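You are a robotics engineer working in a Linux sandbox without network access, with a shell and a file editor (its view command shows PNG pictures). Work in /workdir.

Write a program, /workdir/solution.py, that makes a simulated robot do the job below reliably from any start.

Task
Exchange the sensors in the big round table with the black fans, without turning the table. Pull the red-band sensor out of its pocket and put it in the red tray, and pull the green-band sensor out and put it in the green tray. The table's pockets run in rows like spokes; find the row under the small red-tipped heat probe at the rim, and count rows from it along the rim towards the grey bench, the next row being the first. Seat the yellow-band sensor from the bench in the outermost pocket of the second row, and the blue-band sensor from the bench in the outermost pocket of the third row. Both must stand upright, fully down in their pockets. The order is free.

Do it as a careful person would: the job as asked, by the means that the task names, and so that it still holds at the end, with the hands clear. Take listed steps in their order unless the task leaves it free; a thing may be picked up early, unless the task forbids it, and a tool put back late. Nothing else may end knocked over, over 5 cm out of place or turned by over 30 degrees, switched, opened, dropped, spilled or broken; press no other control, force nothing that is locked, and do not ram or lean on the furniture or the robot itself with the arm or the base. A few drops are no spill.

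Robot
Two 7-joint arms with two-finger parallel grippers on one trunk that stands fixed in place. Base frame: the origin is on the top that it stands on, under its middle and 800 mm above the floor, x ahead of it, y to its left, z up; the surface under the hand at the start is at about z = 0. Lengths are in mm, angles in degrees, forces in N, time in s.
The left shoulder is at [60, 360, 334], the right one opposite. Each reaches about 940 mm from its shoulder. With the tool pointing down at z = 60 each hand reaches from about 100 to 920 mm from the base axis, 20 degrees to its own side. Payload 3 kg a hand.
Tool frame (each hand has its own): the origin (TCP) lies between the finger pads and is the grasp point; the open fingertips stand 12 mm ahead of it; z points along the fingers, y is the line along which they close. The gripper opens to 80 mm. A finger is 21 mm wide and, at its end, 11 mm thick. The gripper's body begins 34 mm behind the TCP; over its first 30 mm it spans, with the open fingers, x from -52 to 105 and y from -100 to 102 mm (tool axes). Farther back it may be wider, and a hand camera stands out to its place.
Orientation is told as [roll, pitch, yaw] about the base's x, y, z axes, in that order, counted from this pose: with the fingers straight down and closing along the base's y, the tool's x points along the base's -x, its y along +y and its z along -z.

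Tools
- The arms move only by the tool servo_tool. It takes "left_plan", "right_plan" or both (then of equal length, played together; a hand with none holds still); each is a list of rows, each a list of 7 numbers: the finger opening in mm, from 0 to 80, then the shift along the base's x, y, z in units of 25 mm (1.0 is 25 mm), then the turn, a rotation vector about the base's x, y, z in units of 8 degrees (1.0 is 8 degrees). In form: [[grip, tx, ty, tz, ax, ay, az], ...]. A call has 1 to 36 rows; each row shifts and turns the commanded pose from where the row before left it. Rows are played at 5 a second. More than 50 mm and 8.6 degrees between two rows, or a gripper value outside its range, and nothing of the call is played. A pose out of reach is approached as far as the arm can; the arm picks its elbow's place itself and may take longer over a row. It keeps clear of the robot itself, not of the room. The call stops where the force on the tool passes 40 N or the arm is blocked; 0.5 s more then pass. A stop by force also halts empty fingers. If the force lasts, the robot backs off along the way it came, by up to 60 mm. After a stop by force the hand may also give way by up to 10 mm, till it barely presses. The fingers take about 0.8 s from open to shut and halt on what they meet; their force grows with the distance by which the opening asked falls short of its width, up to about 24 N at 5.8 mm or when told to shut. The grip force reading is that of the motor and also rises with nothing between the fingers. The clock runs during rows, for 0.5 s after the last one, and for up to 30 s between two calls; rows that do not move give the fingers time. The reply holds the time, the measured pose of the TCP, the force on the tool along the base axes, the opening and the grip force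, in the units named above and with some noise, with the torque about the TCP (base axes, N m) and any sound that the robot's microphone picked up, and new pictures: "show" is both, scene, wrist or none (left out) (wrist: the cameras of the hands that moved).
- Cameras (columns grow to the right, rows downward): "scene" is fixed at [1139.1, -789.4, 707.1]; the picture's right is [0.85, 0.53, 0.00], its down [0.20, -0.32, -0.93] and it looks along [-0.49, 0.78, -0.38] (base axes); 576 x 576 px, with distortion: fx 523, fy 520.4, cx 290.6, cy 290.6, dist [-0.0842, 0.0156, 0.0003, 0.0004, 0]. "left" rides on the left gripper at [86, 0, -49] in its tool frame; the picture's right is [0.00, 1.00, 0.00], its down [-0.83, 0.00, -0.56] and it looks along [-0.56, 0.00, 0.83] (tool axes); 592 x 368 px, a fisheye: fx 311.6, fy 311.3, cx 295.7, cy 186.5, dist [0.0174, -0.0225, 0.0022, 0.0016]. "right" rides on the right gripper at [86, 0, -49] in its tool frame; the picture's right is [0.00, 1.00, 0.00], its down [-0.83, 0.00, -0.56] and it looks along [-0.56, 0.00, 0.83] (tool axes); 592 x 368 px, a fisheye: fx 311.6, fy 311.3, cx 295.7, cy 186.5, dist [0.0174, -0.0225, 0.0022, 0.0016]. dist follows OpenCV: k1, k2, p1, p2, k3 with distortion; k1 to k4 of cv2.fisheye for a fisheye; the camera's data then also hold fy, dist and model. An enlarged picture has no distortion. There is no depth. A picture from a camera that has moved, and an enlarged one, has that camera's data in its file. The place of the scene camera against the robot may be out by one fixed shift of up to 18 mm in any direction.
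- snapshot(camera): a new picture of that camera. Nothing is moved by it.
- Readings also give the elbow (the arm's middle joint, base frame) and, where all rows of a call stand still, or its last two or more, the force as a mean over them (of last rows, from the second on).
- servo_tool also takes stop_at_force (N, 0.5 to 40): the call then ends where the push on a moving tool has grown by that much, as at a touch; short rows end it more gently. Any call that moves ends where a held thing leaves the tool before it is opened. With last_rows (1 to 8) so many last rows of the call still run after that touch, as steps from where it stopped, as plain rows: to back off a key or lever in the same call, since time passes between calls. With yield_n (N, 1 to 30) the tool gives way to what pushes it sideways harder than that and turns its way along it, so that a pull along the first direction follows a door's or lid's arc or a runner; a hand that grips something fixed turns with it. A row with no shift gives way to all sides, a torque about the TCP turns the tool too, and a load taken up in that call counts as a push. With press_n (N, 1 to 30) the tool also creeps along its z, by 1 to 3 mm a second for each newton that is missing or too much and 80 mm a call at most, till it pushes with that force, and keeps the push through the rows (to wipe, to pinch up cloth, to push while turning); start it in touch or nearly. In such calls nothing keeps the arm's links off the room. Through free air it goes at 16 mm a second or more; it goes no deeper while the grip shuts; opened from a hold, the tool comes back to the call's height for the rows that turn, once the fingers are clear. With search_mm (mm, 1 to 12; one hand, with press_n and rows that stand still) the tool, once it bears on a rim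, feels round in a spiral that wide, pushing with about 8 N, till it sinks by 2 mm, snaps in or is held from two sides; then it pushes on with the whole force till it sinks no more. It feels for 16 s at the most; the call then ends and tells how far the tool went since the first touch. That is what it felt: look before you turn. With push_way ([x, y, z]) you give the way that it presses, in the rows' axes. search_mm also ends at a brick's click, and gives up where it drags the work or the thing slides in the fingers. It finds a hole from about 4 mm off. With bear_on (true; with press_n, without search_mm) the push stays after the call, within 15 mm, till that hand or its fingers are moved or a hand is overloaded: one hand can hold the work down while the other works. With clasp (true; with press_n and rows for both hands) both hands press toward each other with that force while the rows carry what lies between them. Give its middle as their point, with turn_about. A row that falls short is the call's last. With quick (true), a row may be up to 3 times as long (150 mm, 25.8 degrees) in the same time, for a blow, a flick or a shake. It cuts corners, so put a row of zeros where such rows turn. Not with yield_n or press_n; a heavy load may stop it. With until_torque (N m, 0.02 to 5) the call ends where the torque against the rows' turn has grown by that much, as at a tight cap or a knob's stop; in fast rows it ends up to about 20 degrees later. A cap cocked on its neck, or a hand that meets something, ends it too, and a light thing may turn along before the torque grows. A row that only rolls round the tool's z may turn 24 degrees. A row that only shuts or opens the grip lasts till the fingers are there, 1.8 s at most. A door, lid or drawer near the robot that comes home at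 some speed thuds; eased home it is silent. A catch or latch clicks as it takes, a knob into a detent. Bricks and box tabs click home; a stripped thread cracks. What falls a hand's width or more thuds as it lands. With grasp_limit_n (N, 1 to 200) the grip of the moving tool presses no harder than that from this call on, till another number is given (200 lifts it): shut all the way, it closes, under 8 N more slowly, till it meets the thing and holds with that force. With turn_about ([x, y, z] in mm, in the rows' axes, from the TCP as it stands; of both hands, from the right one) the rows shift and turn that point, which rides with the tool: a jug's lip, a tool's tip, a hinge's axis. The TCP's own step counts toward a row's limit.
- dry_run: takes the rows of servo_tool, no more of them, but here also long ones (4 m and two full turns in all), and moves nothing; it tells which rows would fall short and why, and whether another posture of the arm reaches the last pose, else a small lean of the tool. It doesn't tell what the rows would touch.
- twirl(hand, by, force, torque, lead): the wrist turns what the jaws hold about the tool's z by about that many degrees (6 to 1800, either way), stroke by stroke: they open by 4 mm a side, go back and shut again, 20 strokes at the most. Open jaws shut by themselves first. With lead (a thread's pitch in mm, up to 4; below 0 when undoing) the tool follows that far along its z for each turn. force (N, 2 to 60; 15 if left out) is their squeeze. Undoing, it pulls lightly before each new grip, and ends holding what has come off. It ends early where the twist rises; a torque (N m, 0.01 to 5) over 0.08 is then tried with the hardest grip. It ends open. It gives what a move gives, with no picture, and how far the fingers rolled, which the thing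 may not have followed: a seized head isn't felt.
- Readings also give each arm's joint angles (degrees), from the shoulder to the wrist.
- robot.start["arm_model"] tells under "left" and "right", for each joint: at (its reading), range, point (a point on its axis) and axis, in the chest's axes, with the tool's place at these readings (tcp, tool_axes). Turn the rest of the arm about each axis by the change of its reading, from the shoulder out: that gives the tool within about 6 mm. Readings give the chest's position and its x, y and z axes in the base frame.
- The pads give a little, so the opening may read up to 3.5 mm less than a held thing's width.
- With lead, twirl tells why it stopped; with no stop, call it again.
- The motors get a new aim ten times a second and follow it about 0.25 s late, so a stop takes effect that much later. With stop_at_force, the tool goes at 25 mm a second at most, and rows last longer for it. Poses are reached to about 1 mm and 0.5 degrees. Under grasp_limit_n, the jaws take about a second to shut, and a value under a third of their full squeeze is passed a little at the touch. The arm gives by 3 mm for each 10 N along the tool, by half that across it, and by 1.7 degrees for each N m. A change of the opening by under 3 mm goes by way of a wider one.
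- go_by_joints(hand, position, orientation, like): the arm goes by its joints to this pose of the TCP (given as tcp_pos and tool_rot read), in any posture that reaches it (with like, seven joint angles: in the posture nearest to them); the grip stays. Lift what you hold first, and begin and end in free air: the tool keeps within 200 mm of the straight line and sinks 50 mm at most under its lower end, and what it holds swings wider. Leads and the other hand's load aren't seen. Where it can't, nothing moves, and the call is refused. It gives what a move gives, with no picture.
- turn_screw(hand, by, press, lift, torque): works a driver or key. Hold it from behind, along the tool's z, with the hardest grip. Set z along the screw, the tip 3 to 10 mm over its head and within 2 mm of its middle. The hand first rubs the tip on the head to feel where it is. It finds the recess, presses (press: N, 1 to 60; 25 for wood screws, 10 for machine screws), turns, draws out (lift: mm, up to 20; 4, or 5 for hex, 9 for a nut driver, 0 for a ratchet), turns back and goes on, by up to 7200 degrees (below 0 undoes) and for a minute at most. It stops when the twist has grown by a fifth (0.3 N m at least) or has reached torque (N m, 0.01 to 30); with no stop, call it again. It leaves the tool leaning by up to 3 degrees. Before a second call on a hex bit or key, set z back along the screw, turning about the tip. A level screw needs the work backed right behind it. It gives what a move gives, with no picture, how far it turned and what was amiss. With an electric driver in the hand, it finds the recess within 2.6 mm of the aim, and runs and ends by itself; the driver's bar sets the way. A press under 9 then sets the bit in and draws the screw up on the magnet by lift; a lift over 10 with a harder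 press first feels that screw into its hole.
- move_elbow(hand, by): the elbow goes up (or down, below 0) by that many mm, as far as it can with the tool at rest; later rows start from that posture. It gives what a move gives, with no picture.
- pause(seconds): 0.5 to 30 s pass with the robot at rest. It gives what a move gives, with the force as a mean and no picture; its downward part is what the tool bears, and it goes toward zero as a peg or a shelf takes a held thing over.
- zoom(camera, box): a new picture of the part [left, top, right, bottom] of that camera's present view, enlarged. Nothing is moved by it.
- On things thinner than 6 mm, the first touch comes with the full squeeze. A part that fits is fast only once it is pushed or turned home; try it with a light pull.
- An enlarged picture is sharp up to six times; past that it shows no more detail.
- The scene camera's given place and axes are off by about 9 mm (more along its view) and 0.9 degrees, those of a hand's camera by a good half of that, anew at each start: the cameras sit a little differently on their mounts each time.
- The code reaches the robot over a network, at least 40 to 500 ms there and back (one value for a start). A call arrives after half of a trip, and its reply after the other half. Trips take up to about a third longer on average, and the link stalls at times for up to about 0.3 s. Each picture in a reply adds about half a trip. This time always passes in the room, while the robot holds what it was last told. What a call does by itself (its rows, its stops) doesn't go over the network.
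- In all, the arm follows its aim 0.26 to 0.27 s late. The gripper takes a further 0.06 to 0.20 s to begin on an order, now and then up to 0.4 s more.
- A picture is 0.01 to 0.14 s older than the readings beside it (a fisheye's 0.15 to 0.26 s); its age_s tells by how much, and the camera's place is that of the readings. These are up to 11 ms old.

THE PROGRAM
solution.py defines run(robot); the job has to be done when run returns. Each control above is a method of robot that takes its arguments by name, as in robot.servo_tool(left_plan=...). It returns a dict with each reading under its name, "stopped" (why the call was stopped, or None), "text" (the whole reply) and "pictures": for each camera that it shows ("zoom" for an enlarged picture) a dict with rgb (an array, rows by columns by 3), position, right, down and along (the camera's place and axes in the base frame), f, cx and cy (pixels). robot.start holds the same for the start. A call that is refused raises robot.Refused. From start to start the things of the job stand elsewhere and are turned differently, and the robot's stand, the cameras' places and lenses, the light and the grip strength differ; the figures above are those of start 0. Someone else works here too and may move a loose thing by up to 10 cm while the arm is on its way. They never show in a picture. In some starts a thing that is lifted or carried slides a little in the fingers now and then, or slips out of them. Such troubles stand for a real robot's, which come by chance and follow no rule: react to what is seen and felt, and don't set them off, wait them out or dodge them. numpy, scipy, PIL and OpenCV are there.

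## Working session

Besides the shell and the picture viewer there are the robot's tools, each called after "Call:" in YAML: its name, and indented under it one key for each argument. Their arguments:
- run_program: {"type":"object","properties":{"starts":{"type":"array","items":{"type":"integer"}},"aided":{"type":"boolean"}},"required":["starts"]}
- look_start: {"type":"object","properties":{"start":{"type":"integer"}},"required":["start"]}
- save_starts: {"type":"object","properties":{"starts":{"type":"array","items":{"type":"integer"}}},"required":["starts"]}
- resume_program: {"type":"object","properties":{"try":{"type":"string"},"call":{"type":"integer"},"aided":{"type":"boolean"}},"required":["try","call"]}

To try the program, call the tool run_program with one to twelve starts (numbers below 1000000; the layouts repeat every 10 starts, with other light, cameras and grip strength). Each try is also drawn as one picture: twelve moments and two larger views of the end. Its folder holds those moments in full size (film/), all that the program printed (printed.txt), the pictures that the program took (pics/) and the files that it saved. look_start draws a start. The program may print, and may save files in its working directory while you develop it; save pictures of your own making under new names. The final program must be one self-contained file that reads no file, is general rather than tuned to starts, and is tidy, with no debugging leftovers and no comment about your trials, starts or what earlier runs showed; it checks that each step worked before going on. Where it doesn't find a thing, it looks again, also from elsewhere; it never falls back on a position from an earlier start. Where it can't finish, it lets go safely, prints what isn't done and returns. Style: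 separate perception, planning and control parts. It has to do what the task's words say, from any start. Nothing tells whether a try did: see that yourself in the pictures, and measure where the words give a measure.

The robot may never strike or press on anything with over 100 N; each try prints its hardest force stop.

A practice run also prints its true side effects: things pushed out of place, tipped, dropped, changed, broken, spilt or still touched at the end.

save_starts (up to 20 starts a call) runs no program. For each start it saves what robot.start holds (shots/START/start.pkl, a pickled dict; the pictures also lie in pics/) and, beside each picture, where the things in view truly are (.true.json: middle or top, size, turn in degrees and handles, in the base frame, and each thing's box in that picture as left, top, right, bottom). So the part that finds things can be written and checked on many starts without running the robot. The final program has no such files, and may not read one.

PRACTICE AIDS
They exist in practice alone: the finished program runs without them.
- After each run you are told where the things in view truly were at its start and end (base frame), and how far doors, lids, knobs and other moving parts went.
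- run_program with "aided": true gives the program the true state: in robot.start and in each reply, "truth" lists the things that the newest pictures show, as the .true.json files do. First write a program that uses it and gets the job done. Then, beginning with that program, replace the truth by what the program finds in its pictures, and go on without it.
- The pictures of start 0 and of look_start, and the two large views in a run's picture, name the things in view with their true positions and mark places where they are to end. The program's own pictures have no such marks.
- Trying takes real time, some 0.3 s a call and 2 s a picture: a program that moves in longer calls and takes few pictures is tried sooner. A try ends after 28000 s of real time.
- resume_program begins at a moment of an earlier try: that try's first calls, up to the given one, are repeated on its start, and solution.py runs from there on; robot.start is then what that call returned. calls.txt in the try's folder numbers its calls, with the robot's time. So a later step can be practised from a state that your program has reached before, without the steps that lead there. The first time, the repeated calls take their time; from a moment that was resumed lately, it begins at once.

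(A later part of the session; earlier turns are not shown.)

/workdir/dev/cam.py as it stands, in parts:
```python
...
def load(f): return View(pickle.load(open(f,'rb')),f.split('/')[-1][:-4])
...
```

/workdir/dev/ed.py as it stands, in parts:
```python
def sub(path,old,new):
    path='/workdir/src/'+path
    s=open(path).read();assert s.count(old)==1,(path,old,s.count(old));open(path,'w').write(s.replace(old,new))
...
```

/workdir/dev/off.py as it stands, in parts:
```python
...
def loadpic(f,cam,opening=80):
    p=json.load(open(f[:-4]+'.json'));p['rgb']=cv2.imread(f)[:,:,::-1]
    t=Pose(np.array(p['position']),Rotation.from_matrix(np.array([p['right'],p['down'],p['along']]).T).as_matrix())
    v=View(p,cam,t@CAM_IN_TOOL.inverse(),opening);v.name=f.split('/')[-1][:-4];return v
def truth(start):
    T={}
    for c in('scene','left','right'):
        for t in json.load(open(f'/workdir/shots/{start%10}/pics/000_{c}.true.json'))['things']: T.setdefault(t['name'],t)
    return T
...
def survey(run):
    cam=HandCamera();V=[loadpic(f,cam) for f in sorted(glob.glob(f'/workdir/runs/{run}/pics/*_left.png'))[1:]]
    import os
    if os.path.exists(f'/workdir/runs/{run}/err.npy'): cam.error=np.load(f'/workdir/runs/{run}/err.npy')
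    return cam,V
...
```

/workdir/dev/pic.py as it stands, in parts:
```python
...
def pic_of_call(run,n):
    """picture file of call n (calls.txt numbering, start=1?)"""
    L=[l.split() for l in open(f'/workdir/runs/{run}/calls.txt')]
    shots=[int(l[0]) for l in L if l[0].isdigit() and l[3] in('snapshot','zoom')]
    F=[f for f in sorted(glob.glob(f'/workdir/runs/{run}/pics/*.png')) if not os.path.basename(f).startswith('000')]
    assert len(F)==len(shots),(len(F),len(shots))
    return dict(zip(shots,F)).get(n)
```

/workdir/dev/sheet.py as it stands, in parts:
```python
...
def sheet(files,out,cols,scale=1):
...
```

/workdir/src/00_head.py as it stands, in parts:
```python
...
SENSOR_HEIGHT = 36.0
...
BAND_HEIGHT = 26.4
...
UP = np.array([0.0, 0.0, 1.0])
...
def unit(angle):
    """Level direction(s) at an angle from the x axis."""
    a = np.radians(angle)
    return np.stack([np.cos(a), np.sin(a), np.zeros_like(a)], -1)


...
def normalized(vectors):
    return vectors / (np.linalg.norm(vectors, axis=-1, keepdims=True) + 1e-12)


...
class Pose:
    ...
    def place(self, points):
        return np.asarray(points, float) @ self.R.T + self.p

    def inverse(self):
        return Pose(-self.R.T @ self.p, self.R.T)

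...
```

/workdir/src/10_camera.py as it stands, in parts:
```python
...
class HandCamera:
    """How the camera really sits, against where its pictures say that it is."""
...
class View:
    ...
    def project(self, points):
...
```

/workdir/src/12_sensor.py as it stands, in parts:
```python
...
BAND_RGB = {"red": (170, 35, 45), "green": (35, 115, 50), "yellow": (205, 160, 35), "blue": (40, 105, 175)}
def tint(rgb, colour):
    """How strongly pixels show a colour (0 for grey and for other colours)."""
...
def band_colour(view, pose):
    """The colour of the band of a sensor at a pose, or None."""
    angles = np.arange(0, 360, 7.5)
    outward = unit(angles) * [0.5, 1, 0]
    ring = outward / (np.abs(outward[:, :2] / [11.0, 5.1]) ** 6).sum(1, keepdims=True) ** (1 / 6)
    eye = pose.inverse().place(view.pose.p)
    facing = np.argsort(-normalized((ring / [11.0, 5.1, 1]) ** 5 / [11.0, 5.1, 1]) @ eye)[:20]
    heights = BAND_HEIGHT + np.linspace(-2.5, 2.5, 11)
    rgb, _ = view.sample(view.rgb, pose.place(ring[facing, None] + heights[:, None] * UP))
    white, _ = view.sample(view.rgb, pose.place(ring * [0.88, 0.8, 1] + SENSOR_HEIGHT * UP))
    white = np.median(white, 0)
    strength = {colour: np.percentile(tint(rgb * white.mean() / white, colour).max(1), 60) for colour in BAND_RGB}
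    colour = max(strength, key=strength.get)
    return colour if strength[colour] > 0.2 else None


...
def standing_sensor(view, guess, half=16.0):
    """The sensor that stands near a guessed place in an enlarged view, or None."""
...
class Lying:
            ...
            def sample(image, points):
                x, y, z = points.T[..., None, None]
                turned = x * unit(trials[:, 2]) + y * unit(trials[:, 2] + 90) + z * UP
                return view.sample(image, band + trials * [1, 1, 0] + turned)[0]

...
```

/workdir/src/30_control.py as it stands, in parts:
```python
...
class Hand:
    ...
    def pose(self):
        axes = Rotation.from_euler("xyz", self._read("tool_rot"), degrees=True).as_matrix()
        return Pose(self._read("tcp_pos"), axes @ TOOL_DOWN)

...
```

```bash
cd /workdir && cat dev/pic.py dev/sheet.py dev/off.py; ls runs/012_start54 | grep -v lying | head -20; sed -n 118,140p runs/012_start54/calls.txt | cut -c1-160; cat src/10_camera.py
```

```text
import glob,os
def pic_of_call(run,n):
    """picture file of call n (calls.txt numbering, start=1?)"""
    L=[l.split() for l in open(f'/workdir/runs/{run}/calls.txt')]
    shots=[int(l[0]) for l in L if l[0].isdigit() and l[3] in('snapshot','zoom')]
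    F=[f for f in sorted(glob.glob(f'/workdir/runs/{run}/pics/*.png')) if not os.path.basename(f).startswith('000')]
    assert len(F)==len(shots),(len(F),len(shots))
    return dict(zip(shots,F)).get(n)
import sys,cv2,numpy as np
def sheet(files,out,cols,scale=1):
    ims=[cv2.imread(f) if isinstance(f,str) else f for f in files]
    ims=[cv2.resize(i,None,fx=scale,fy=scale,interpolation=cv2.INTER_AREA if scale<1 else cv2.INTER_CUBIC) for i in ims]
    h=max(i.shape[0] for i in ims);w=max(i.shape[1] for i in ims)
    rows=(len(ims)+cols-1)//cols
    S=np.zeros((rows*h,cols*w,3),np.uint8)
    for k,i in enumerate(ims):
        r,c=divmod(k,cols);S[r*h:r*h+i.shape[0],c*w:c*w+i.shape[1]]=i
    cv2.imwrite(out,S)
if __name__=='__main__':
    sheet(sys.argv[4:],sys.argv[1],int(sys.argv[2]),float(sys.argv[3]))
import sys,json,glob,time,pickle
sys.path.insert(0,'/workdir/dev')
exec(compile(''.join(open(f).read() for f in sorted(glob.glob('/workdir/src/*.py'))),'all','exec'))
from sheet import sheet
CAM_IN_TOOL=Pose(np.array([86.,0,-49]),Rotation.from_matrix(np.array([[0,1,0],[-.827,0,-.562],[-.562,0,.827]]).T).as_matrix())
def loadpic(f,cam,opening=80):
    p=json.load(open(f[:-4]+'.json'));p['rgb']=cv2.imread(f)[:,:,::-1]
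    t=Pose(np.array(p['position']),Rotation.from_matrix(np.array([p['right'],p['down'],p['along']]).T).as_matrix())
    v=View(p,cam,t@CAM_IN_TOOL.inverse(),opening);v.name=f.split('/')[-1][:-4];return v
def truth(start):
    T={}
    for c in('scene','left','right'):
        for t in json.load(open(f'/workdir/shots/{start%10}/pics/000_{c}.true.json'))['things']: T.setdefault(t['name'],t)
    return T
np.set_printoptions(suppress=True,precision=2,linewidth=160)
def survey(run):
    cam=HandCamera();V=[loadpic(f,cam) for f in sorted(glob.glob(f'/workdir/runs/{run}/pics/*_left.png'))[1:]]
    import os
    if os.path.exists(f'/workdir/runs/{run}/err.npy'): cam.error=np.load(f'/workdir/runs/{run}/err.npy')
    return cam,V
def loadpkl(f,cam,opening=80):
    p=pickle.load(open(f,'rb'))
    t=Pose(np.array(p['position']),Rotation.from_matrix(np.array([p['right'],p['down'],p['along']]).T).as_matrix())
    return View(p,cam,t@CAM_IN_TOOL.inverse(),opening)
def draw(v,pts,col=(0,255,255),im=None,r=1):
    im=v.rgb[:,:,::-1].copy() if im is None else im
    for p in v.project(pts).reshape(-1,2): cv2.circle(im,(int(round(p[0])),int(round(p[1]))),r,col,-1)
    return im
LOG=print
calls.txt
err.npy
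film
film.png
fix.pkl
log.txt
pics
printed.txt
solution.py
118 255.9 s servo_tool
119 256.1 s snapshot
120 256.7 s zoom
121 264.7 s go_by_joints
122 266.2 s servo_tool
123 266.5 s snapshot
124 268.2 s zoom
125 269.2 s zoom
126 271.6 s go_by_joints
127 273.6 s servo_tool
128 273.8 s snapshot
129 278.0 s zoom
130 285.0 s go_by_joints
131 286.9 s servo_tool
132 287.1 s snapshot
133 289.2 s zoom
134 290.2 s zoom
135 292.8 s go_by_joints
136 294.9 s servo_tool
137 295.2 s snapshot
138 299.3 s zoom
139 306.6 s go_by_joints
140 308.6 s servo_tool

# ============================================================= perception

class HandCamera:
    """How the camera really sits, against where its pictures say that it is."""

    def __init__(self):
        self.error = np.zeros(6)


class View:
    """One picture of the hand camera, wide or enlarged."""

    def __init__(self, picture, camera, hand, opening):
        self.rgb = np.ascontiguousarray(picture["rgb"])
        self.grey = cv2.GaussianBlur(self.rgb.astype(np.float32).mean(2), (0, 0), 0.7)
        self.size = np.array(self.rgb.shape[1::-1])
        self.camera, self.hand = camera, hand
        axes = np.array([picture["right"], picture["down"], picture["along"]], float).T
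        self.told = Pose(np.array(picture["position"], float), Rotation.from_matrix(axes).as_matrix())
        self.f = np.array([picture["f"], picture.get("fy", picture["f"])])
        self.centre = np.array([picture["cx"], picture["cy"]])
        self.fisheye = np.array(picture["dist"]) if picture.get("model") == "fisheye" else None
        self.free = self._not_hidden(opening)

    def _not_hidden(self, opening):
        """Mask of what the fingers do not cover."""
        hidden = np.zeros(self.grey.shape, np.uint8)
        for finger in np.split(finger_points(opening), 2):
            outline = cv2.convexHull(np.clip(self.project(self.hand.place(finger)), -2e4, 2e4).astype(np.int32))
            cv2.fillConvexPoly(hidden, outline, 1)
        if self.fisheye is not None:
            hidden = cv2.dilate(hidden, np.ones((19, 19), np.uint8))
        return hidden == 0

    @property
    def pose(self):
        return self.told.nudged(self.camera.error)

    def seen_from(self, frame):
        """This view with its camera's place told in another frame."""
        other = copy.copy(self)
        other.told = frame.inverse() @ self.told
        return other

    def _bend(self, angle):
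        return 1 + np.polyval(np.r_[self.fisheye[::-1], 0], angle ** 2)

    def project(self, points):
        local = self.pose.inverse().place(points)
        if self.fisheye is None:
            scale = 1 / np.maximum(local[..., 2], 1e-3)
        else:
            off = np.hypot(local[..., 0], local[..., 1]) + 1e-9
            angle = np.minimum(np.arctan2(off, local[..., 2]), 1.4)
            scale = angle * self._bend(angle) / off
        return local[..., :2] * scale[..., None] * self.f + self.centre

    def rays(self, pixels):
        """Directions of pixels in the camera's own axes."""
        flat = (np.asarray(pixels, float) - self.centre) / self.f
        if self.fisheye is not None:
            angle = bent = np.linalg.norm(flat, axis=-1, keepdims=True) + 1e-9
            for _ in range(6):
                angle = bent / self._bend(angle)
            flat = flat * np.tan(angle) / bent
        return normalized(np.concatenate([flat, np.ones_like(flat[..., :1])], -1))

    def on_level(self, pixels, z):
        pose = self.pose
        rays = self.rays(pixels) @ pose.R.T
        return pose.p + rays * ((z - pose.p[2]) / rays[..., 2:])

    def steepness(self, points):
        """1 for points straight below the camera, 0 for points level with it."""
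        return normalized(self.pose.p - points)[..., 2]

    def sees(self, points, margin=2):
        return self._usable(self.project(points), margin)

    def _usable(self, pixels, margin=2):
        inside = ((pixels >= margin) & (pixels <= self.size - 1 - margin)).all(-1)
        at = np.clip(pixels, 0, self.size - 1).astype(int)
        return inside & self.free[at[..., 1], at[..., 0]]

    def sample(self, image, points):
        """Values of an image of this view at points in space, and which of them are seen."""
        pixels = self.project(points)
        flat = pixels.reshape(-1, 2).T[::-1]
        layers = [ndimage.map_coordinates(layer, flat, output=np.float32, order=1, mode="nearest")
                  for layer in np.moveaxis(np.atleast_3d(image), 2, 0)]
        return np.stack(layers, -1).reshape(pixels.shape[:-1] + image.shape[2:]), self._usable(pixels)


class Grid:
    """A level raster for looking at things from straight above: rows along y, columns along x."""

    def __init__(self, low, high, step):
        self.low, self.step = np.array(low[:2], float), step
        self.xy = np.stack(np.meshgrid(np.arange(low[0], high[0], step), np.arange(low[1], high[1], step)), -1)

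    @staticmethod
    def around(point, half, step):
        return Grid(np.asarray(point[:2]) - half, np.asarray(point[:2]) + half + step / 2, step)

    def at(self, z):
        return np.dstack([self.xy, np.full(self.xy.shape[:2], float(z))])

    def cells(self, points):
        """Row and column coordinates of points."""
        return ((points[..., :2] - self.low) / self.step).T[::-1]



def climb(score, start, steps, rounds):
    """Find the top of a score of arrays of parameters, with finer and finer rasters."""
    best, steps = np.array(start, float), np.array(steps, float)
    raster = np.array(list(itertools.product(range(-2, 3), repeat=len(best))))
    for _ in range(rounds):
        trials = best + raster * steps
        scores = score(trials)
        best, steps = trials[scores.argmax()], steps / 2
    return best, float(scores.max())
```

```bash
cd /workdir && cat > dev/t30.py <<'EOF'
from off import *
from pic import pic_of_call
run='012_start54'
cam,_=survey(run)
fs=[pic_of_call(run,n) for n in (124,125,129,133,134,143)]
for f in fs:
    v=loadpic(f,cam,40)
    s=standing_sensor(v,np.array([820.5,520.1,124]))
    print(f,s and (s.colour,s.pose.p))
sheet(fs,'dev/a.png',3,0.7)
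EOF
OMP_NUM_THREADS=1 python dev/t30.py
```

```text
/workdir/runs/012_start54/pics/153_zoom.png ('yellow', array([820.38, 520.18, 123.79]))
/workdir/runs/012_start54/pics/154_zoom.png ('yellow', array([820.41, 520.24, 123.7 ]))
/workdir/runs/012_start54/pics/158_zoom.png ('green', array([820.36, 520.16, 124.34]))
/workdir/runs/012_start54/pics/163_zoom.png (None, array([820.35, 520.21, 123.94]))
/workdir/runs/012_start54/pics/164_zoom.png ('yellow', array([820.34, 520.22, 123.96]))
/workdir/runs/012_start54/pics/174_zoom.png (None, array([820.62, 520.1 , 123.55]))
```

View /workdir/dev/a.png

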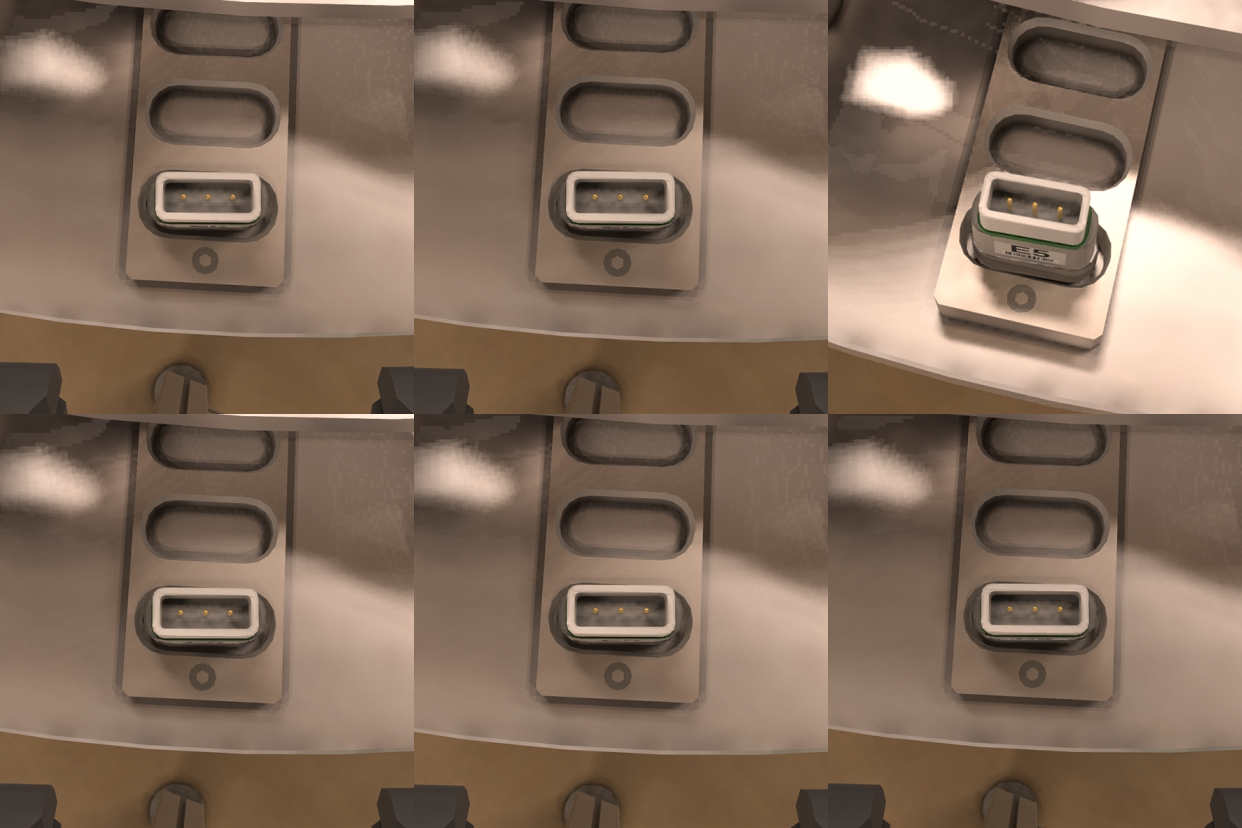

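```bash
cd /workdir && cat > dev/t31.py <<'EOF'
from off import *
import os
def strengths(view,pose):
    angles = np.arange(0, 360, 7.5)
    outward = unit(angles) * [0.5, 1, 0]
    ring = outward / (np.abs(outward[:, :2] / [11.0, 5.1]) ** 6).sum(1, keepdims=True) ** (1 / 6)
    eye = pose.inverse().place(view.pose.p)
    facing = np.argsort(-normalized((ring / [11.0, 5.1, 1]) ** 5 / [11.0, 5.1, 1]) @ eye)[:20]
    heights = BAND_HEIGHT + np.linspace(-2.5, 2.5, 11)
    rgb, _ = view.sample(view.rgb, pose.place(ring[facing, None] + heights[:, None] * UP))
    white, _ = view.sample(view.rgb, pose.place(ring * [0.88, 0.8, 1] + SENSOR_HEIGHT * UP))
    white = np.median(white, 0)
    return {colour: np.percentile(tint(rgb * white.mean() / white, colour).max(1), 60) for colour in BAND_RGB},eye
out=[]
for run in sys.argv[2:]:
    run=os.path.basename(run);st=int(run.split('start')[1]);T=truth(st)
    if not os.path.exists(f'/workdir/runs/{run}/err.npy'): continue
    cam=HandCamera();cam.error=np.load(f'/workdir/runs/{run}/err.npy')
    for f in sorted(glob.glob(f'/workdir/runs/{run}/pics/*_zoom.png'))[:60]:
        v=loadpic(f,cam,80)
        for c in BAND_RGB:
            t=T.get(f'{c}-band sensor')
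            if not t: continue
            p=np.array(t['middle'])-18*UP
            if np.abs(v.project(p+30*UP)-v.size/2).max()<v.size[0]*0.25:
                s=standing_sensor(v,p)
                if s and np.linalg.norm(s.pose.p-p)<8:
                    S,eye=strengths(v,s.pose)
                    out.append((f,c,s.pose.p,s.pose.R,S,eye))
pickle.dump(out,open(sys.argv[1],'wb'))
EOF
(OMP_NUM_THREADS=1 timeout 550 python dev/t31.py dev/c1.pkl runs/010_* &
OMP_NUM_THREADS=1 timeout 550 python dev/t31.py dev/c2.pkl runs/009_* runs/011_* runs/012_*; wait)
python - <<'EOF'
import pickle,numpy as np
D=pickle.load(open('/workdir/dev/c1.pkl','rb'))+pickle.load(open('/workdir/dev/c2.pkl','rb'))
print(len(D))
rows=[]
for f,c,p,R,S,eye in D:
    e=eye-[0,0,36];ax=np.degrees(np.arctan2(abs(e[0]),e[2]));ay=np.degrees(np.arctan2(abs(e[1]),e[2]))
    rows.append((np.hypot(ax,ay),ax,ay,c,S[c],max((v,k) for k,v in S.items() if k!=c),f[14:]))
for r in sorted(rows):
    if r[4]<0.4 or r[5][0]>0.15: print('%.0f (%.0f %.0f) %s %.2f other %.2f %s %s'%(r[0],r[1],r[2],r[3],r[4],*r[5],r[6]))
EOF
```

```text
Traceback (most recent call last):
  File "/workdir/dev/t31.py", line 24, in <module>
    p=np.array(t['middle'])-18*UP
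               ~^^^^^^^^^^
KeyError: 'middle'
Traceback (most recent call last):
  File "/workdir/dev/t31.py", line 24, in <module>
    p=np.array(t['middle'])-18*UP
               ~^^^^^^^^^^
KeyError: 'middle'
Traceback (most recent call last):
  File "<stdin>", line 2, in <module>
FileNotFoundError: [Errno 2] No such file or directory: '/workdir/dev/c1.pkl'
```

```bash
cd /workdir && python -c "
import json;print(json.load(open('shots/0/pics/000_scene.true.json'))['things'][:3])"; grep -n "truth(" dev/t2*.py | head -5
```

```text
[{'name': 'red-band sensor', 'centre': [961.0, 304.0, 142.0], 'size': [28.0, 11.0, 36.0], 'yaw': -41.0, 'tilt': 0, 'foot_top_z': [124.0, 160.0], 'box': [478, 337, 489, 354]}, {'name': 'red sorting tray', 'centre': [551.0, 79.0, 16.0], 'size': [110.0, 80.0, 30.0], 'yaw': 38.0, 'tilt': 1, 'foot_top_z': [0.0, 32.0], 'box': [252, 372, 301, 400]}, {'name': 'green-band sensor', 'centre': [819.0, 521.0, 142.0], 'size': [28.0, 11.0, 36.0], 'yaw': -70.0, 'tilt': 0, 'foot_top_z': [124.0, 160.0], 'box': [447, 292, 453, 306]}]
```

```bash
cd /workdir && sed -i "s/t\['middle'\]/t['centre']/" dev/t31.py && cat > dev/t32.py <<'EOF'
import pickle,numpy as np
D=pickle.load(open('/workdir/dev/c1.pkl','rb'))+pickle.load(open('/workdir/dev/c2.pkl','rb'))
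print(len(D))
rows=[]
for f,c,p,R,S,eye in D:
    e=eye-[0,0,36];ax=np.degrees(np.arctan2(abs(e[0]),e[2]));ay=np.degrees(np.arctan2(abs(e[1]),e[2]))
    rows.append((np.hypot(ax,ay),ax,ay,c,S[c],max((v,k) for k,v in S.items() if k!=c),f[14:]))
for r in sorted(rows):
    if r[4]<0.4 or r[5][0]>0.15: print('%.0f (%.0f %.0f) %s %.2f other %.2f %s %s'%(r[0],r[1],r[2],r[3],r[4],*r[5],r[6]))
EOF
(OMP_NUM_THREADS=1 timeout 550 python dev/t31.py dev/c1.pkl runs/010_* &
OMP_NUM_THREADS=1 timeout 550 python dev/t31.py dev/c2.pkl runs/009_* runs/011_* runs/012_*; wait); python dev/t32.py
```

```text
614
0 (0 0) blue 0.19 other 0.00 yellow 010_start39/pics/156_zoom.png
0 (0 0) blue 0.18 other 0.00 yellow 010_start39/pics/153_zoom.png
1 (1 0) green 0.01 other 0.00 blue 011_start44/pics/173_zoom.png
1 (1 0) yellow 0.06 other 0.00 red 010_start39/pics/194_zoom.png
1 (1 0) yellow 0.05 other 0.00 red 010_start39/pics/192_zoom.png
1 (1 1) yellow 0.20 other 0.00 red 011_start44/pics/091_zoom.png
1 (1 0) yellow 0.18 other 0.00 red 010_start34/pics/145_zoom.png
1 (1 0) yellow 0.15 other 0.00 red 010_start34/pics/147_zoom.png
1 (0 1) green 0.07 other 0.00 yellow 012_start56/pics/151_zoom.png
1 (1 1) blue 0.27 other 0.00 yellow 011_start42/pics/199_zoom.png
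1 (1 1) blue 0.23 other 0.00 yellow 011_start42/pics/201_zoom.png
1 (1 1) green 0.15 other 0.00 yellow 010_start36/pics/124_zoom.png
1 (1 0) yellow 0.16 other 0.00 red 012_start54/pics/090_zoom.png
1 (1 0) yellow 0.13 other 0.00 red 012_start54/pics/087_zoom.png
1 (1 0) blue 0.21 other 0.00 yellow 011_start46/pics/184_zoom.png
1 (1 1) green 0.12 other 0.00 yellow 010_start39/pics/127_zoom.png
2 (2 0) yellow 0.14 other 0.00 red 012_start51/pics/155_zoom.png
2 (2 0) yellow 0.14 other 0.00 red 012_start51/pics/156_zoom.png
2 (1 1) blue 0.18 other 0.00 yellow 010_start33/pics/178_zoom.png
2 (2 1) green 0.01 other 0.02 yellow 012_start51/pics/218_zoom.png
2 (1 1) blue 0.22 other 0.00 yellow 010_start33/pics/176_zoom.png
2 (1 1) yellow 0.21 other 0.00 red 010_start33/pics/139_zoom.png
2 (1 1) yellow 0.27 other 0.00 red 010_start33/pics/137_zoom.png
2 (1 2) blue 0.37 other 0.00 yellow 012_start52/pics/201_zoom.png
2 (2 1) green 0.08 other 0.01 yellow 012_start52/pics/167_zoom.png
2 (2 1) green 0.00 other 0.00 yellow 009_start20/pics/162_zoom.png
2 (2 1) green 0.16 other 0.00 yellow 009_start20/pics/163_zoom.png
2 (2 1) blue 0.40 other 0.00 yellow 010_start31/pics/198_zoom.png
2 (2 1) blue 0.38 other 0.00 yellow 010_start31/pics/194_zoom.png
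2 (1 2) green 0.19 other 0.00 yellow 010_start37/pics/171_zoom.png
2 (1 2) green 0.00 other 0.00 yellow 010_start37/pics/169_zoom.png
3 (2 2) green 0.00 other 0.00 yellow 010_start33/pics/112_zoom.png
3 (1 2) blue 0.37 other 0.00 yellow 009_start20/pics/197_zoom.png
3 (1 2) blue 0.35 other 0.00 yellow 009_start20/pics/196_zoom.png
3 (0 3) green 0.00 other 0.00 yellow 012_start54/pics/177_zoom.png
3 (2 1) green 0.30 other 0.00 yellow 011_start41/pics/164_zoom.png
3 (2 2) green 0.03 other 0.00 yellow 010_start38/pics/120_zoom.png
3 (2 2) green 0.13 other 0.00 yellow 010_start38/pics/121_zoom.png
3 (1 3) green 0.19 other 0.00 yellow 010_start34/pics/120_zoom.png
3 (2 2) blue 0.36 other 0.00 yellow 010_start38/pics/156_zoom.png
3 (2 2) blue 0.29 other 0.00 yellow 010_start38/pics/155_zoom.png
3 (3 1) yellow 0.15 other 0.00 red 009_start25/pics/154_zoom.png
3 (3 1) yellow 0.15 other 0.00 red 009_start25/pics/155_zoom.png
3 (3 1) green 0.00 other 0.00 yellow 011_start46/pics/163_zoom.png
3 (0 3) blue 0.39 other 0.00 yellow 009_start20/pics/032_zoom.png
3 (2 3) green 0.27 other 0.00 yellow 011_start42/pics/163_zoom.png
3 (3 0) green 0.04 other 0.00 yellow 009_start25/pics/129_zoom.png
4 (2 3) green 0.00 other 0.00 yellow 010_start31/pics/126_zoom.png
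4 (2 3) green 0.00 other 0.00 yellow 010_start31/pics/127_zoom.png
4 (2 3) blue 0.36 other 0.00 yellow 011_start42/pics/039_zoom.png
4 (1 4) green 0.00 other 0.00 yellow 011_start42/pics/160_zoom.png
4 (1 4) green 0.00 other 0.00 yellow 011_start42/pics/158_zoom.png
4 (1 4) green 0.23 other 0.00 yellow 010_start34/pics/116_zoom.png
4 (1 4) green 0.00 other 0.00 yellow 010_start34/pics/117_zoom.png
4 (4 0) red 0.06 other 0.00 yellow 010_start39/pics/097_zoom.png
5 (0 5) green 0.00 other 0.50 yellow 012_start54/pics/153_zoom.png
5 (0 5) green 0.05 other 0.28 yellow 012_start54/pics/154_zoom.png
5 (0 5) green 0.00 other 0.49 yellow 012_start54/pics/173_zoom.png
5 (0 5) green 0.00 other 0.00 yellow 012_start54/pics/174_zoom.png
5 (3 3) green 0.25 other 0.00 yellow 010_start31/pics/130_zoom.png
5 (1 5) green 0.00 other 0.23 yellow 012_start54/pics/164_zoom.png
5 (1 5) green 0.00 other 0.00 yellow 012_start54/pics/163_zoom.png
5 (0 5) green 0.26 other 0.00 yellow 010_start36/pics/121_zoom.png
5 (0 5) green 0.00 other 0.00 yellow 010_start36/pics/120_zoom.png
5 (1 5) green 0.00 other 0.19 yellow 010_start33/pics/109_zoom.png
5 (3 4) green 0.26 other 0.00 yellow 010_start38/pics/124_zoom.png
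5 (1 5) green 0.00 other 0.17 yellow 010_start33/pics/108_zoom.png
5 (1 5) green 0.30 other 0.00 yellow 010_start39/pics/123_zoom.png
5 (1 5) green 0.30 other 0.00 yellow 010_start39/pics/124_zoom.png
5 (3 4) blue 0.22 other 0.00 yellow 010_start32/pics/028_zoom.png
5 (2 5) green 0.00 other 0.00 yellow 011_start46/pics/157_zoom.png
5 (2 5) green 0.00 other 0.00 yellow 011_start46/pics/160_zoom.png
5 (1 5) green 0.00 other 0.00 yellow 012_start51/pics/214_zoom.png
5 (1 5) green 0.00 other 0.00 yellow 012_start51/pics/215_zoom.png
5 (1 5) green 0.31 other 0.00 yellow 010_start37/pics/174_zoom.png
5 (0 5) green 0.00 other 0.00 yellow 012_start56/pics/148_zoom.png
5 (0 5) green 0.00 other 0.00 yellow 012_start56/pics/147_zoom.png
6 (1 5) green 0.00 other 0.00 yellow 011_start41/pics/159_zoom.png
6 (1 5) green 0.35 other 0.00 yellow 011_start41/pics/161_zoom.png
6 (1 6) blue 0.36 other 0.00 yellow 010_start33/pics/181_zoom.png
6 (3 6) green 0.23 other 0.04 yellow 009_start25/pics/124_zoom.png
6 (3 6) green 0.29 other 0.00 yellow 009_start25/pics/126_zoom.png
6 (4 4) green 0.28 other 0.00 yellow 009_start25/pics/070_zoom.png
6 (2 6) green 0.29 other 0.00 yellow 009_start20/pics/167_zoom.png
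7 (7 0) yellow 0.40 other 0.00 red 010_start37/pics/034_zoom.png
7 (6 4) green 0.28 other 0.00 yellow 010_start36/pics/065_zoom.png
8 (8 1) green 0.19 other 0.00 yellow 010_start38/pics/075_zoom.png
8 (7 5) green 0.27 other 0.00 yellow 012_start56/pics/060_zoom.png
9 (8 4) green 0.22 other 0.00 yellow 011_start46/pics/069_zoom.png
10 (10 1) red 0.24 other 0.00 yellow 010_start39/pics/094_zoom.png
10 (10 1) red 0.22 other 0.00 yellow 010_start39/pics/090_zoom.png
10 (10 1) yellow 0.32 other 0.00 red 012_start51/pics/136_zoom.png
10 (3 9) green 0.37 other 0.00 yellow 010_start31/pics/079_zoom.png
10 (7 8) blue 0.35 other 0.00 yellow 010_start32/pics/022_zoom.png
11 (11 1) yellow 0.34 other 0.00 red 010_start39/pics/029_zoom.png
11 (11 1) yellow 0.36 other 0.00 red 010_start39/pics/027_zoom.png
11 (3 11) green 0.31 other 0.00 yellow 012_start51/pics/061_zoom.png
11 (10 5) blue 0.34 other 0.00 yellow 012_start51/pics/108_zoom.png
12 (2 11) green 0.39 other 0.03 yellow 010_start34/pics/068_zoom.png
12 (12 0) blue 0.27 other 0.00 yellow 009_start25/pics/035_zoom.png
12 (2 12) green 0.39 other 0.04 yellow 012_start54/pics/077_zoom.png
12 (10 7) green 0.00 other 0.00 yellow 010_start32/pics/060_zoom.png
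13 (11 6) blue 0.34 other 0.00 yellow 010_start33/pics/006_zoom.png
13 (13 0) yellow 0.28 other 0.00 red 009_start25/pics/008_zoom.png
14 (14 1) blue 0.38 other 0.00 yellow 010_start36/pics/151_zoom.png
14 (14 4) blue 0.39 other 0.00 yellow 011_start46/pics/090_zoom.png
15 (15 1) yellow 0.34 other 0.00 red 012_start51/pics/008_zoom.png
17 (16 2) blue 0.30 other 0.00 yellow 012_start56/pics/080_zoom.png
18 (16 8) green 0.00 other 0.00 yellow 010_start32/pics/055_zoom.png
18 (3 18) green 0.38 other 0.05 yellow 012_start54/pics/158_zoom.png
18 (3 18) green 0.37 other 0.05 yellow 012_start54/pics/168_zoom.png
19 (13 14) green 0.37 other 0.04 yellow 010_start37/pics/072_zoom.png
19 (17 8) green 0.34 other 0.00 yellow 010_start39/pics/068_zoom.png
19 (19 1) blue 0.33 other 0.00 yellow 010_start37/pics/115_zoom.png
19 (19 3) green 0.00 other 0.00 yellow 011_start46/pics/075_zoom.png
20 (18 8) green 0.40 other 0.00 yellow 011_start42/pics/071_zoom.png
20 (20 3) green 0.20 other 0.00 yellow 010_start36/pics/074_zoom.png
20 (20 3) green 0.16 other 0.00 yellow 010_start36/pics/072_zoom.png
20 (20 3) blue 0.28 other 0.00 yellow 010_start31/pics/029_zoom.png
20 (20 4) green 0.00 other 0.00 yellow 012_start56/pics/067_zoom.png
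21 (20 4) green 0.00 other 0.13 yellow 012_start56/pics/066_zoom.png
21 (21 2) blue 0.21 other 0.00 yellow 012_start51/pics/023_zoom.png
21 (21 4) green 0.17 other 0.00 yellow 009_start25/pics/076_zoom.png
21 (14 16) green 0.34 other 0.04 yellow 010_start33/pics/061_zoom.png
21 (21 3) blue 0.30 other 0.00 yellow 010_start37/pics/020_zoom.png
21 (21 2) blue 0.29 other 0.00 yellow 011_start41/pics/029_zoom.png
23 (23 1) yellow 0.37 other 0.00 red 010_start36/pics/006_zoom.png
23 (23 1) blue 0.19 other 0.00 yellow 012_start51/pics/077_zoom.png
24 (24 2) yellow 0.37 other 0.00 red 012_start56/pics/008_zoom.png
25 (25 2) yellow 0.32 other 0.00 red 011_start46/pics/008_zoom.png
26 (25 4) yellow 0.36 other 0.00 red 010_start34/pics/025_zoom.png
29 (29 1) yellow 0.32 other 0.00 red 010_start37/pics/012_zoom.png
29 (27 11) green 0.34 other 0.00 yellow 009_start20/pics/064_zoom.png
29 (27 11) green 0.38 other 0.00 yellow 010_start31/pics/072_zoom.png
30 (27 12) green 0.28 other 0.01 yellow 012_start51/pics/056_zoom.png
30 (28 13) green 0.32 other 0.05 yellow 010_start34/pics/061_zoom.png
31 (28 13) green 0.30 other 0.04 yellow 012_start54/pics/068_zoom.png
31 (31 3) green 0.12 other 0.00 yellow 010_start38/pics/067_zoom.png
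31 (28 13) green 0.39 other 0.05 yellow 011_start44/pics/068_zoom.png
32 (32 1) yellow 0.32 other 0.00 red 011_start46/pics/039_zoom.png
32 (32 2) yellow 0.30 other 0.00 red 010_start36/pics/039_zoom.png
33 (33 1) yellow 0.34 other 0.00 red 012_start56/pics/036_zoom.png
33 (33 0) blue 0.20 other 0.00 yellow 009_start20/pics/006_zoom.png
34 (31 13) blue 0.38 other 0.00 yellow 012_start54/pics/013_zoom.png
34 (34 1) yellow 0.36 other 0.00 red 012_start52/pics/098_zoom.png
34 (34 1) yellow 0.30 other 0.00 red 012_start52/pics/096_zoom.png
34 (34 6) blue 0.16 other 0.00 yellow 010_start32/pics/006_zoom.png
35 (33 13) green 0.35 other 0.05 yellow 009_start25/pics/061_zoom.png
35 (35 2) yellow 0.37 other 0.00 red 010_start39/pics/057_zoom.png
35 (35 6) blue 0.30 other 0.00 yellow 011_start42/pics/006_zoom.png
36 (34 13) green 0.34 other 0.01 yellow 010_start36/pics/058_zoom.png
36 (36 1) yellow 0.37 other 0.00 red 011_start42/pics/093_zoom.png
37 (36 1) yellow 0.32 other 0.00 red 011_start42/pics/091_zoom.png
38 (36 13) green 0.31 other 0.06 yellow 011_start46/pics/061_zoom.png
39 (36 14) green 0.31 other 0.05 yellow 012_start56/pics/054_zoom.png
39 (36 15) green 0.31 other 0.04 yellow 010_start37/pics/065_zoom.png
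39 (39 0) blue 0.29 other 0.00 yellow 011_start44/pics/054_zoom.png
39 (39 1) blue 0.23 other 0.00 yellow 012_start54/pics/055_zoom.png
40 (36 17) green 0.33 other 0.04 yellow 010_start33/pics/055_zoom.png
40 (40 0) yellow 0.25 other 0.00 red 010_start36/pics/022_zoom.png
41 (41 6) blue 0.34 other 0.00 yellow 009_start20/pics/039_zoom.png
42 (42 1) red 0.28 other 0.00 yellow 012_start52/pics/076_zoom.png
42 (42 1) blue 0.28 other 0.00 yellow 012_start52/pics/045_zoom.png
42 (42 3) blue 0.23 other 0.00 yellow 011_start42/pics/044_zoom.png
44 (44 3) blue 0.26 other 0.00 yellow 009_start20/pics/119_zoom.png
44 (41 16) green 0.25 other 0.06 yellow 010_start32/pics/051_zoom.png
45 (42 17) green 0.34 other 0.01 yellow 010_start39/pics/062_zoom.png
45 (45 4) red 0.26 other 0.00 yellow 010_start33/pics/063_zoom.png
46 (43 16) green 0.38 other 0.06 yellow 011_start42/pics/066_zoom.png
46 (45 10) red 0.39 other 0.00 yellow 009_start25/pics/068_zoom.png
47 (47 4) blue 0.21 other 0.00 yellow 011_start42/pics/022_zoom.png
48 (48 2) yellow 0.19 other 0.00 green 012_start52/pics/102_zoom.png
49 (48 5) red 0.40 other 0.00 yellow 011_start41/pics/081_zoom.png
50 (50 6) red 0.38 other 0.00 yellow 012_start54/pics/076_zoom.png
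50 (49 11) green 0.00 other 0.00 yellow 010_start38/pics/061_zoom.png
50 (50 7) red 0.28 other 0.00 yellow 010_start34/pics/070_zoom.png
51 (51 1) yellow 0.21 other 0.00 red 011_start42/pics/097_zoom.png
51 (47 19) green 0.26 other 0.04 yellow 010_start31/pics/065_zoom.png
51 (48 19) green 0.29 other 0.04 yellow 009_start20/pics/058_zoom.png
52 (47 20) green 0.26 other 0.04 yellow 012_start51/pics/052_zoom.png
52 (48 21) green 0.40 other 0.04 yellow 011_start41/pics/064_zoom.png
53 (48 21) green 0.29 other 0.04 yellow 010_start34/pics/056_zoom.png
53 (48 21) green 0.23 other 0.05 yellow 012_start54/pics/063_zoom.png
54 (52 15) red 0.38 other 0.00 yellow 010_start32/pics/062_zoom.png
57 (52 23) green 0.30 other 0.04 yellow 010_start37/pics/060_zoom.png
58 (53 24) green 0.25 other 0.05 yellow 010_start33/pics/050_zoom.png
```

```bash
cd /workdir && cat > dev/t33.py <<'EOF'
from off import *
D=pickle.load(open('/workdir/dev/c1.pkl','rb'))+pickle.load(open('/workdir/dev/c2.pkl','rb'))
def strengths(view,pose,least,pc):
    outward = unit(np.arange(0, 360, 7.5)) * [0.5, 1, 0]
    ring = outward / (np.abs(outward[:, :2] / [11.0, 5.1]) ** 6).sum(1, keepdims=True) ** (1 / 6)
    sight = normalized(pose.inverse().place(view.pose.p) - BAND_HEIGHT * UP)
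    shown = normalized((ring / [11.0, 5.1, 1]) ** 5 / [11.0, 5.1, 1]) @ sight > least
    if shown.sum()<5: return None
    heights = BAND_HEIGHT + np.linspace(-2.5, 2.5, 11)
    rgb, _ = view.sample(view.rgb, pose.place(ring[shown, None] + heights[:, None] * UP))
    white, _ = view.sample(view.rgb, pose.place(ring * [0.88, 0.8, 1] + SENSOR_HEIGHT * UP))
    white = np.median(white, 0)
    return {colour: np.percentile(tint(rgb * white.mean() / white, colour).max(1), pc) for colour in BAND_RGB}
V=[]
for f,c,p,R,S,eye in D:
    cam=HandCamera();cam.error=np.load(f.split('/pics')[0]+'/err.npy');V.append(loadpic(f,cam))
for least,pc in((0.1,60),(0.13,60),(0.16,60),(0.13,50),(0.13,70)):
    none=weak=0;worst=[];own=[]
    for v,(f,c,p,R,S,eye) in zip(V,D):
        S=strengths(v,Pose(p,R),least,pc)
        if S is None: none+=1;continue
        if S[c]<0.2: weak+=1
        own.append(S[c])
        worst.append((round(max(x for k,x in S.items() if k!=c),2),round(S[c],2),f[14:]))
    print(least,pc,'none',none,'weak',weak,np.percentile(own,[1,5,20]),sorted(worst)[-3:])
EOF
OMP_NUM_THREADS=1 python dev/t33.py
```

```text
0.1 60 none 167 weak 3 [0.25 0.34 0.5 ] [(np.float64(0.1), np.float64(1.06), '012_start54/pics/047_zoom.png'), (np.float64(0.11), np.float64(1.28), '012_start54/pics/021_zoom.png'), (np.float64(0.14), np.float64(1.05), '012_start54/pics/006_zoom.png')]
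0.13 60 none 214 weak 0 [0.26 0.34 0.51] [(np.float64(0.1), np.float64(1.06), '012_start54/pics/047_zoom.png'), (np.float64(0.11), np.float64(1.28), '012_start54/pics/021_zoom.png'), (np.float64(0.14), np.float64(1.05), '012_start54/pics/006_zoom.png')]
0.16 60 none 267 weak 0 [0.25 0.34 0.53] [(np.float64(0.1), np.float64(1.06), '012_start54/pics/047_zoom.png'), (np.float64(0.11), np.float64(1.28), '012_start54/pics/021_zoom.png'), (np.float64(0.14), np.float64(1.05), '012_start54/pics/006_zoom.png')]
0.13 50 none 214 weak 1 [0.25 0.33 0.5 ] [(np.float64(0.1), np.float64(1.04), '012_start54/pics/047_zoom.png'), (np.float64(0.11), np.float64(1.26), '012_start54/pics/021_zoom.png'), (np.float64(0.14), np.float64(1.05), '012_start54/pics/006_zoom.png')]
0.13 70 none 214 weak 0 [0.27 0.35 0.52] [(np.float64(0.1), np.float64(1.07), '012_start54/pics/047_zoom.png'), (np.float64(0.11), np.float64(1.29), '012_start54/pics/021_zoom.png'), (np.float64(0.15), np.float64(1.07), '012_start54/pics/006_zoom.png')]
```

```bash
cd /workdir && cat dev/ed.py && python - <<'EOF'
import sys;sys.path.insert(0,'dev')
from ed import *
sub('src/12_sensor.py','''    """The colour of the band of a sensor at a pose, or None."""
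    angles = np.arange(0, 360, 7.5)
    outward = unit(angles) * [0.5, 1, 0]
    ring = outward / (np.abs(outward[:, :2] / [11.0, 5.1]) ** 6).sum(1, keepdims=True) ** (1 / 6)
    eye = pose.inverse().place(view.pose.p)
    facing = np.argsort(-normalized((ring / [11.0, 5.1, 1]) ** 5 / [11.0, 5.1, 1]) @ eye)[:20]
    heights = BAND_HEIGHT + np.linspace(-2.5, 2.5, 11)
    rgb, _ = view.sample(view.rgb, pose.place(ring[facing, None] + heights[:, None] * UP))
''','''    """The colour of the band of a sensor at a pose; None if it has none or the connector hides it."""
    half = np.array([11.0, 5.1, 1.0])
    outward = unit(np.arange(0, 360, 7.5)) * [0.5, 1, 0]
    ring = outward / ((outward / half) ** 6).sum(1, keepdims=True) ** (1 / 6)
    sight = normalized(pose.inverse().place(view.pose.p) - BAND_HEIGHT * UP)
    shown = normalized((ring / half) ** 5 / half) @ sight > 0.1
    if shown.sum() < 5:
        return None
    heights = BAND_HEIGHT + np.linspace(-2.5, 2.5, 11)
    rgb, _ = view.sample(view.rgb, pose.place(ring[shown, None] + heights[:, None] * UP))
''')
from pic import pic_of_call
from sheet import sheet
sheet([pic_of_call('012_start52',n) for n in (164,249,252,268)]+[pic_of_call('012_start54',n) for n in (202,331)],'dev/a.png',3,0.7)
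EOF
```

```text
def sub(path,old,new):
    path='/workdir/src/'+path
    s=open(path).read();assert s.count(old)==1,(path,old,s.count(old));open(path,'w').write(s.replace(old,new))
def between(path,a,b,new):
    path='/workdir/src/'+path
    s=open(path).read();i=s.index(a);j=s.index(b,i) if b else len(s);open(path,'w').write(s[:i]+new+s[j:])Traceback (most recent call last):
  File "<stdin>", line 3, in <module>
  File "/workdir/dev/ed.py", line 3, in sub
    s=open(path).read();assert s.count(old)==1,(path,old,s.count(old));open(path,'w').write(s.replace(old,new))
      ~~~~^^^^^^
FileNotFoundError: [Errno 2] No such file or directory: '/workdir/src/src/12_sensor.py'
```

View /workdir/dev/a.png

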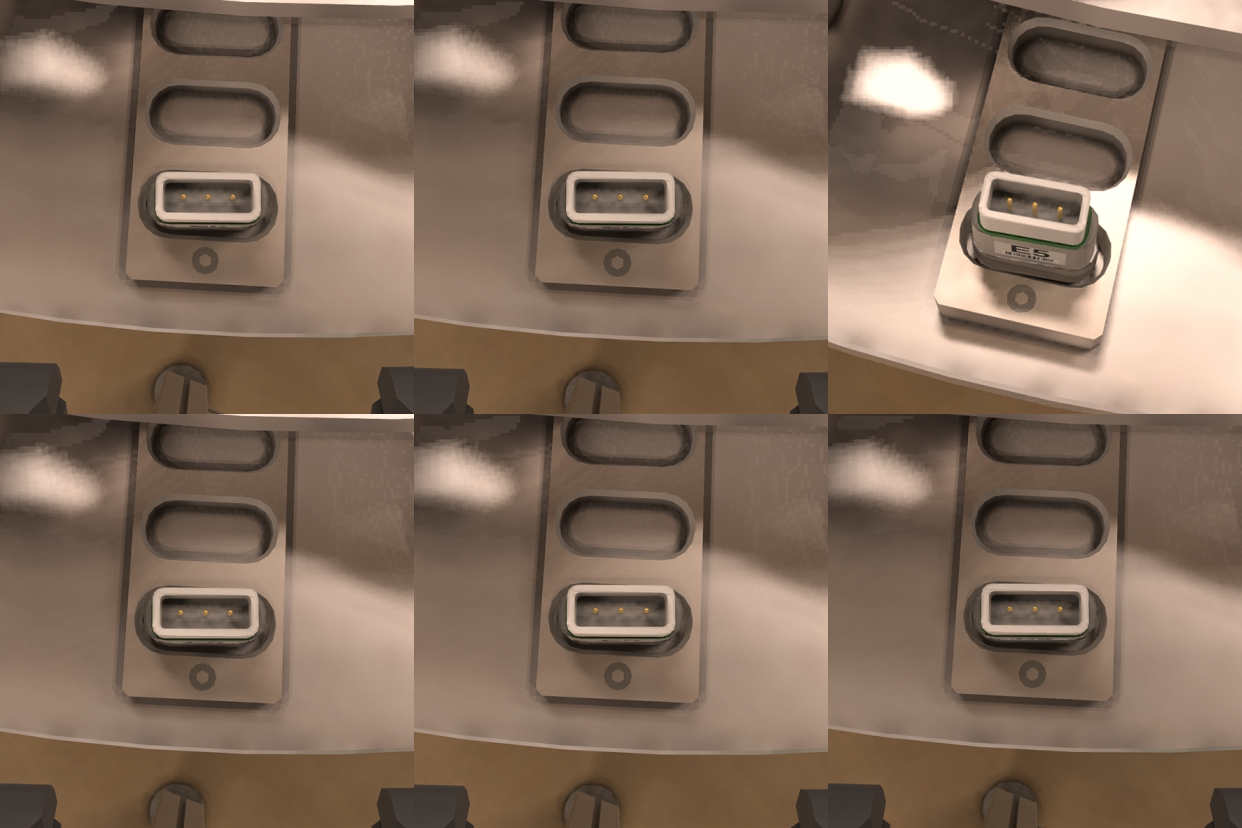

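```bash
cd /workdir && python - <<'EOF'
import sys;sys.path.insert(0,'dev')
from ed import *
sub('12_sensor.py','''    """The colour of the band of a sensor at a pose, or None."""
    angles = np.arange(0, 360, 7.5)
    outward = unit(angles) * [0.5, 1, 0]
    ring = outward / (np.abs(outward[:, :2] / [11.0, 5.1]) ** 6).sum(1, keepdims=True) ** (1 / 6)
    eye = pose.inverse().place(view.pose.p)
    facing = np.argsort(-normalized((ring / [11.0, 5.1, 1]) ** 5 / [11.0, 5.1, 1]) @ eye)[:20]
    heights = BAND_HEIGHT + np.linspace(-2.5, 2.5, 11)
    rgb, _ = view.sample(view.rgb, pose.place(ring[facing, None] + heights[:, None] * UP))
''','''    """The colour of the band of a sensor at a pose; None if it has none or the connector hides it."""
    half = np.array([11.0, 5.1, 1.0])
    outward = unit(np.arange(0, 360, 7.5)) * [0.5, 1, 0]
    ring = outward / ((outward / half) ** 6).sum(1, keepdims=True) ** (1 / 6)
    sight = normalized(pose.inverse().place(view.pose.p) - BAND_HEIGHT * UP)
    shown = normalized((ring / half) ** 5 / half) @ sight > 0.1
    if shown.sum() < 5:
        return None
    heights = BAND_HEIGHT + np.linspace(-2.5, 2.5, 11)
    rgb, _ = view.sample(view.rgb, pose.place(ring[shown, None] + heights[:, None] * UP))
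''')
from pic import pic_of_call
from sheet import sheet
sheet([pic_of_call('012_start52',n) for n in (164,249,252,268)]+[pic_of_call('012_start54',n) for n in (202,331)],'dev/a.png',3,0.7)
EOF
```

```text
(no output)
```

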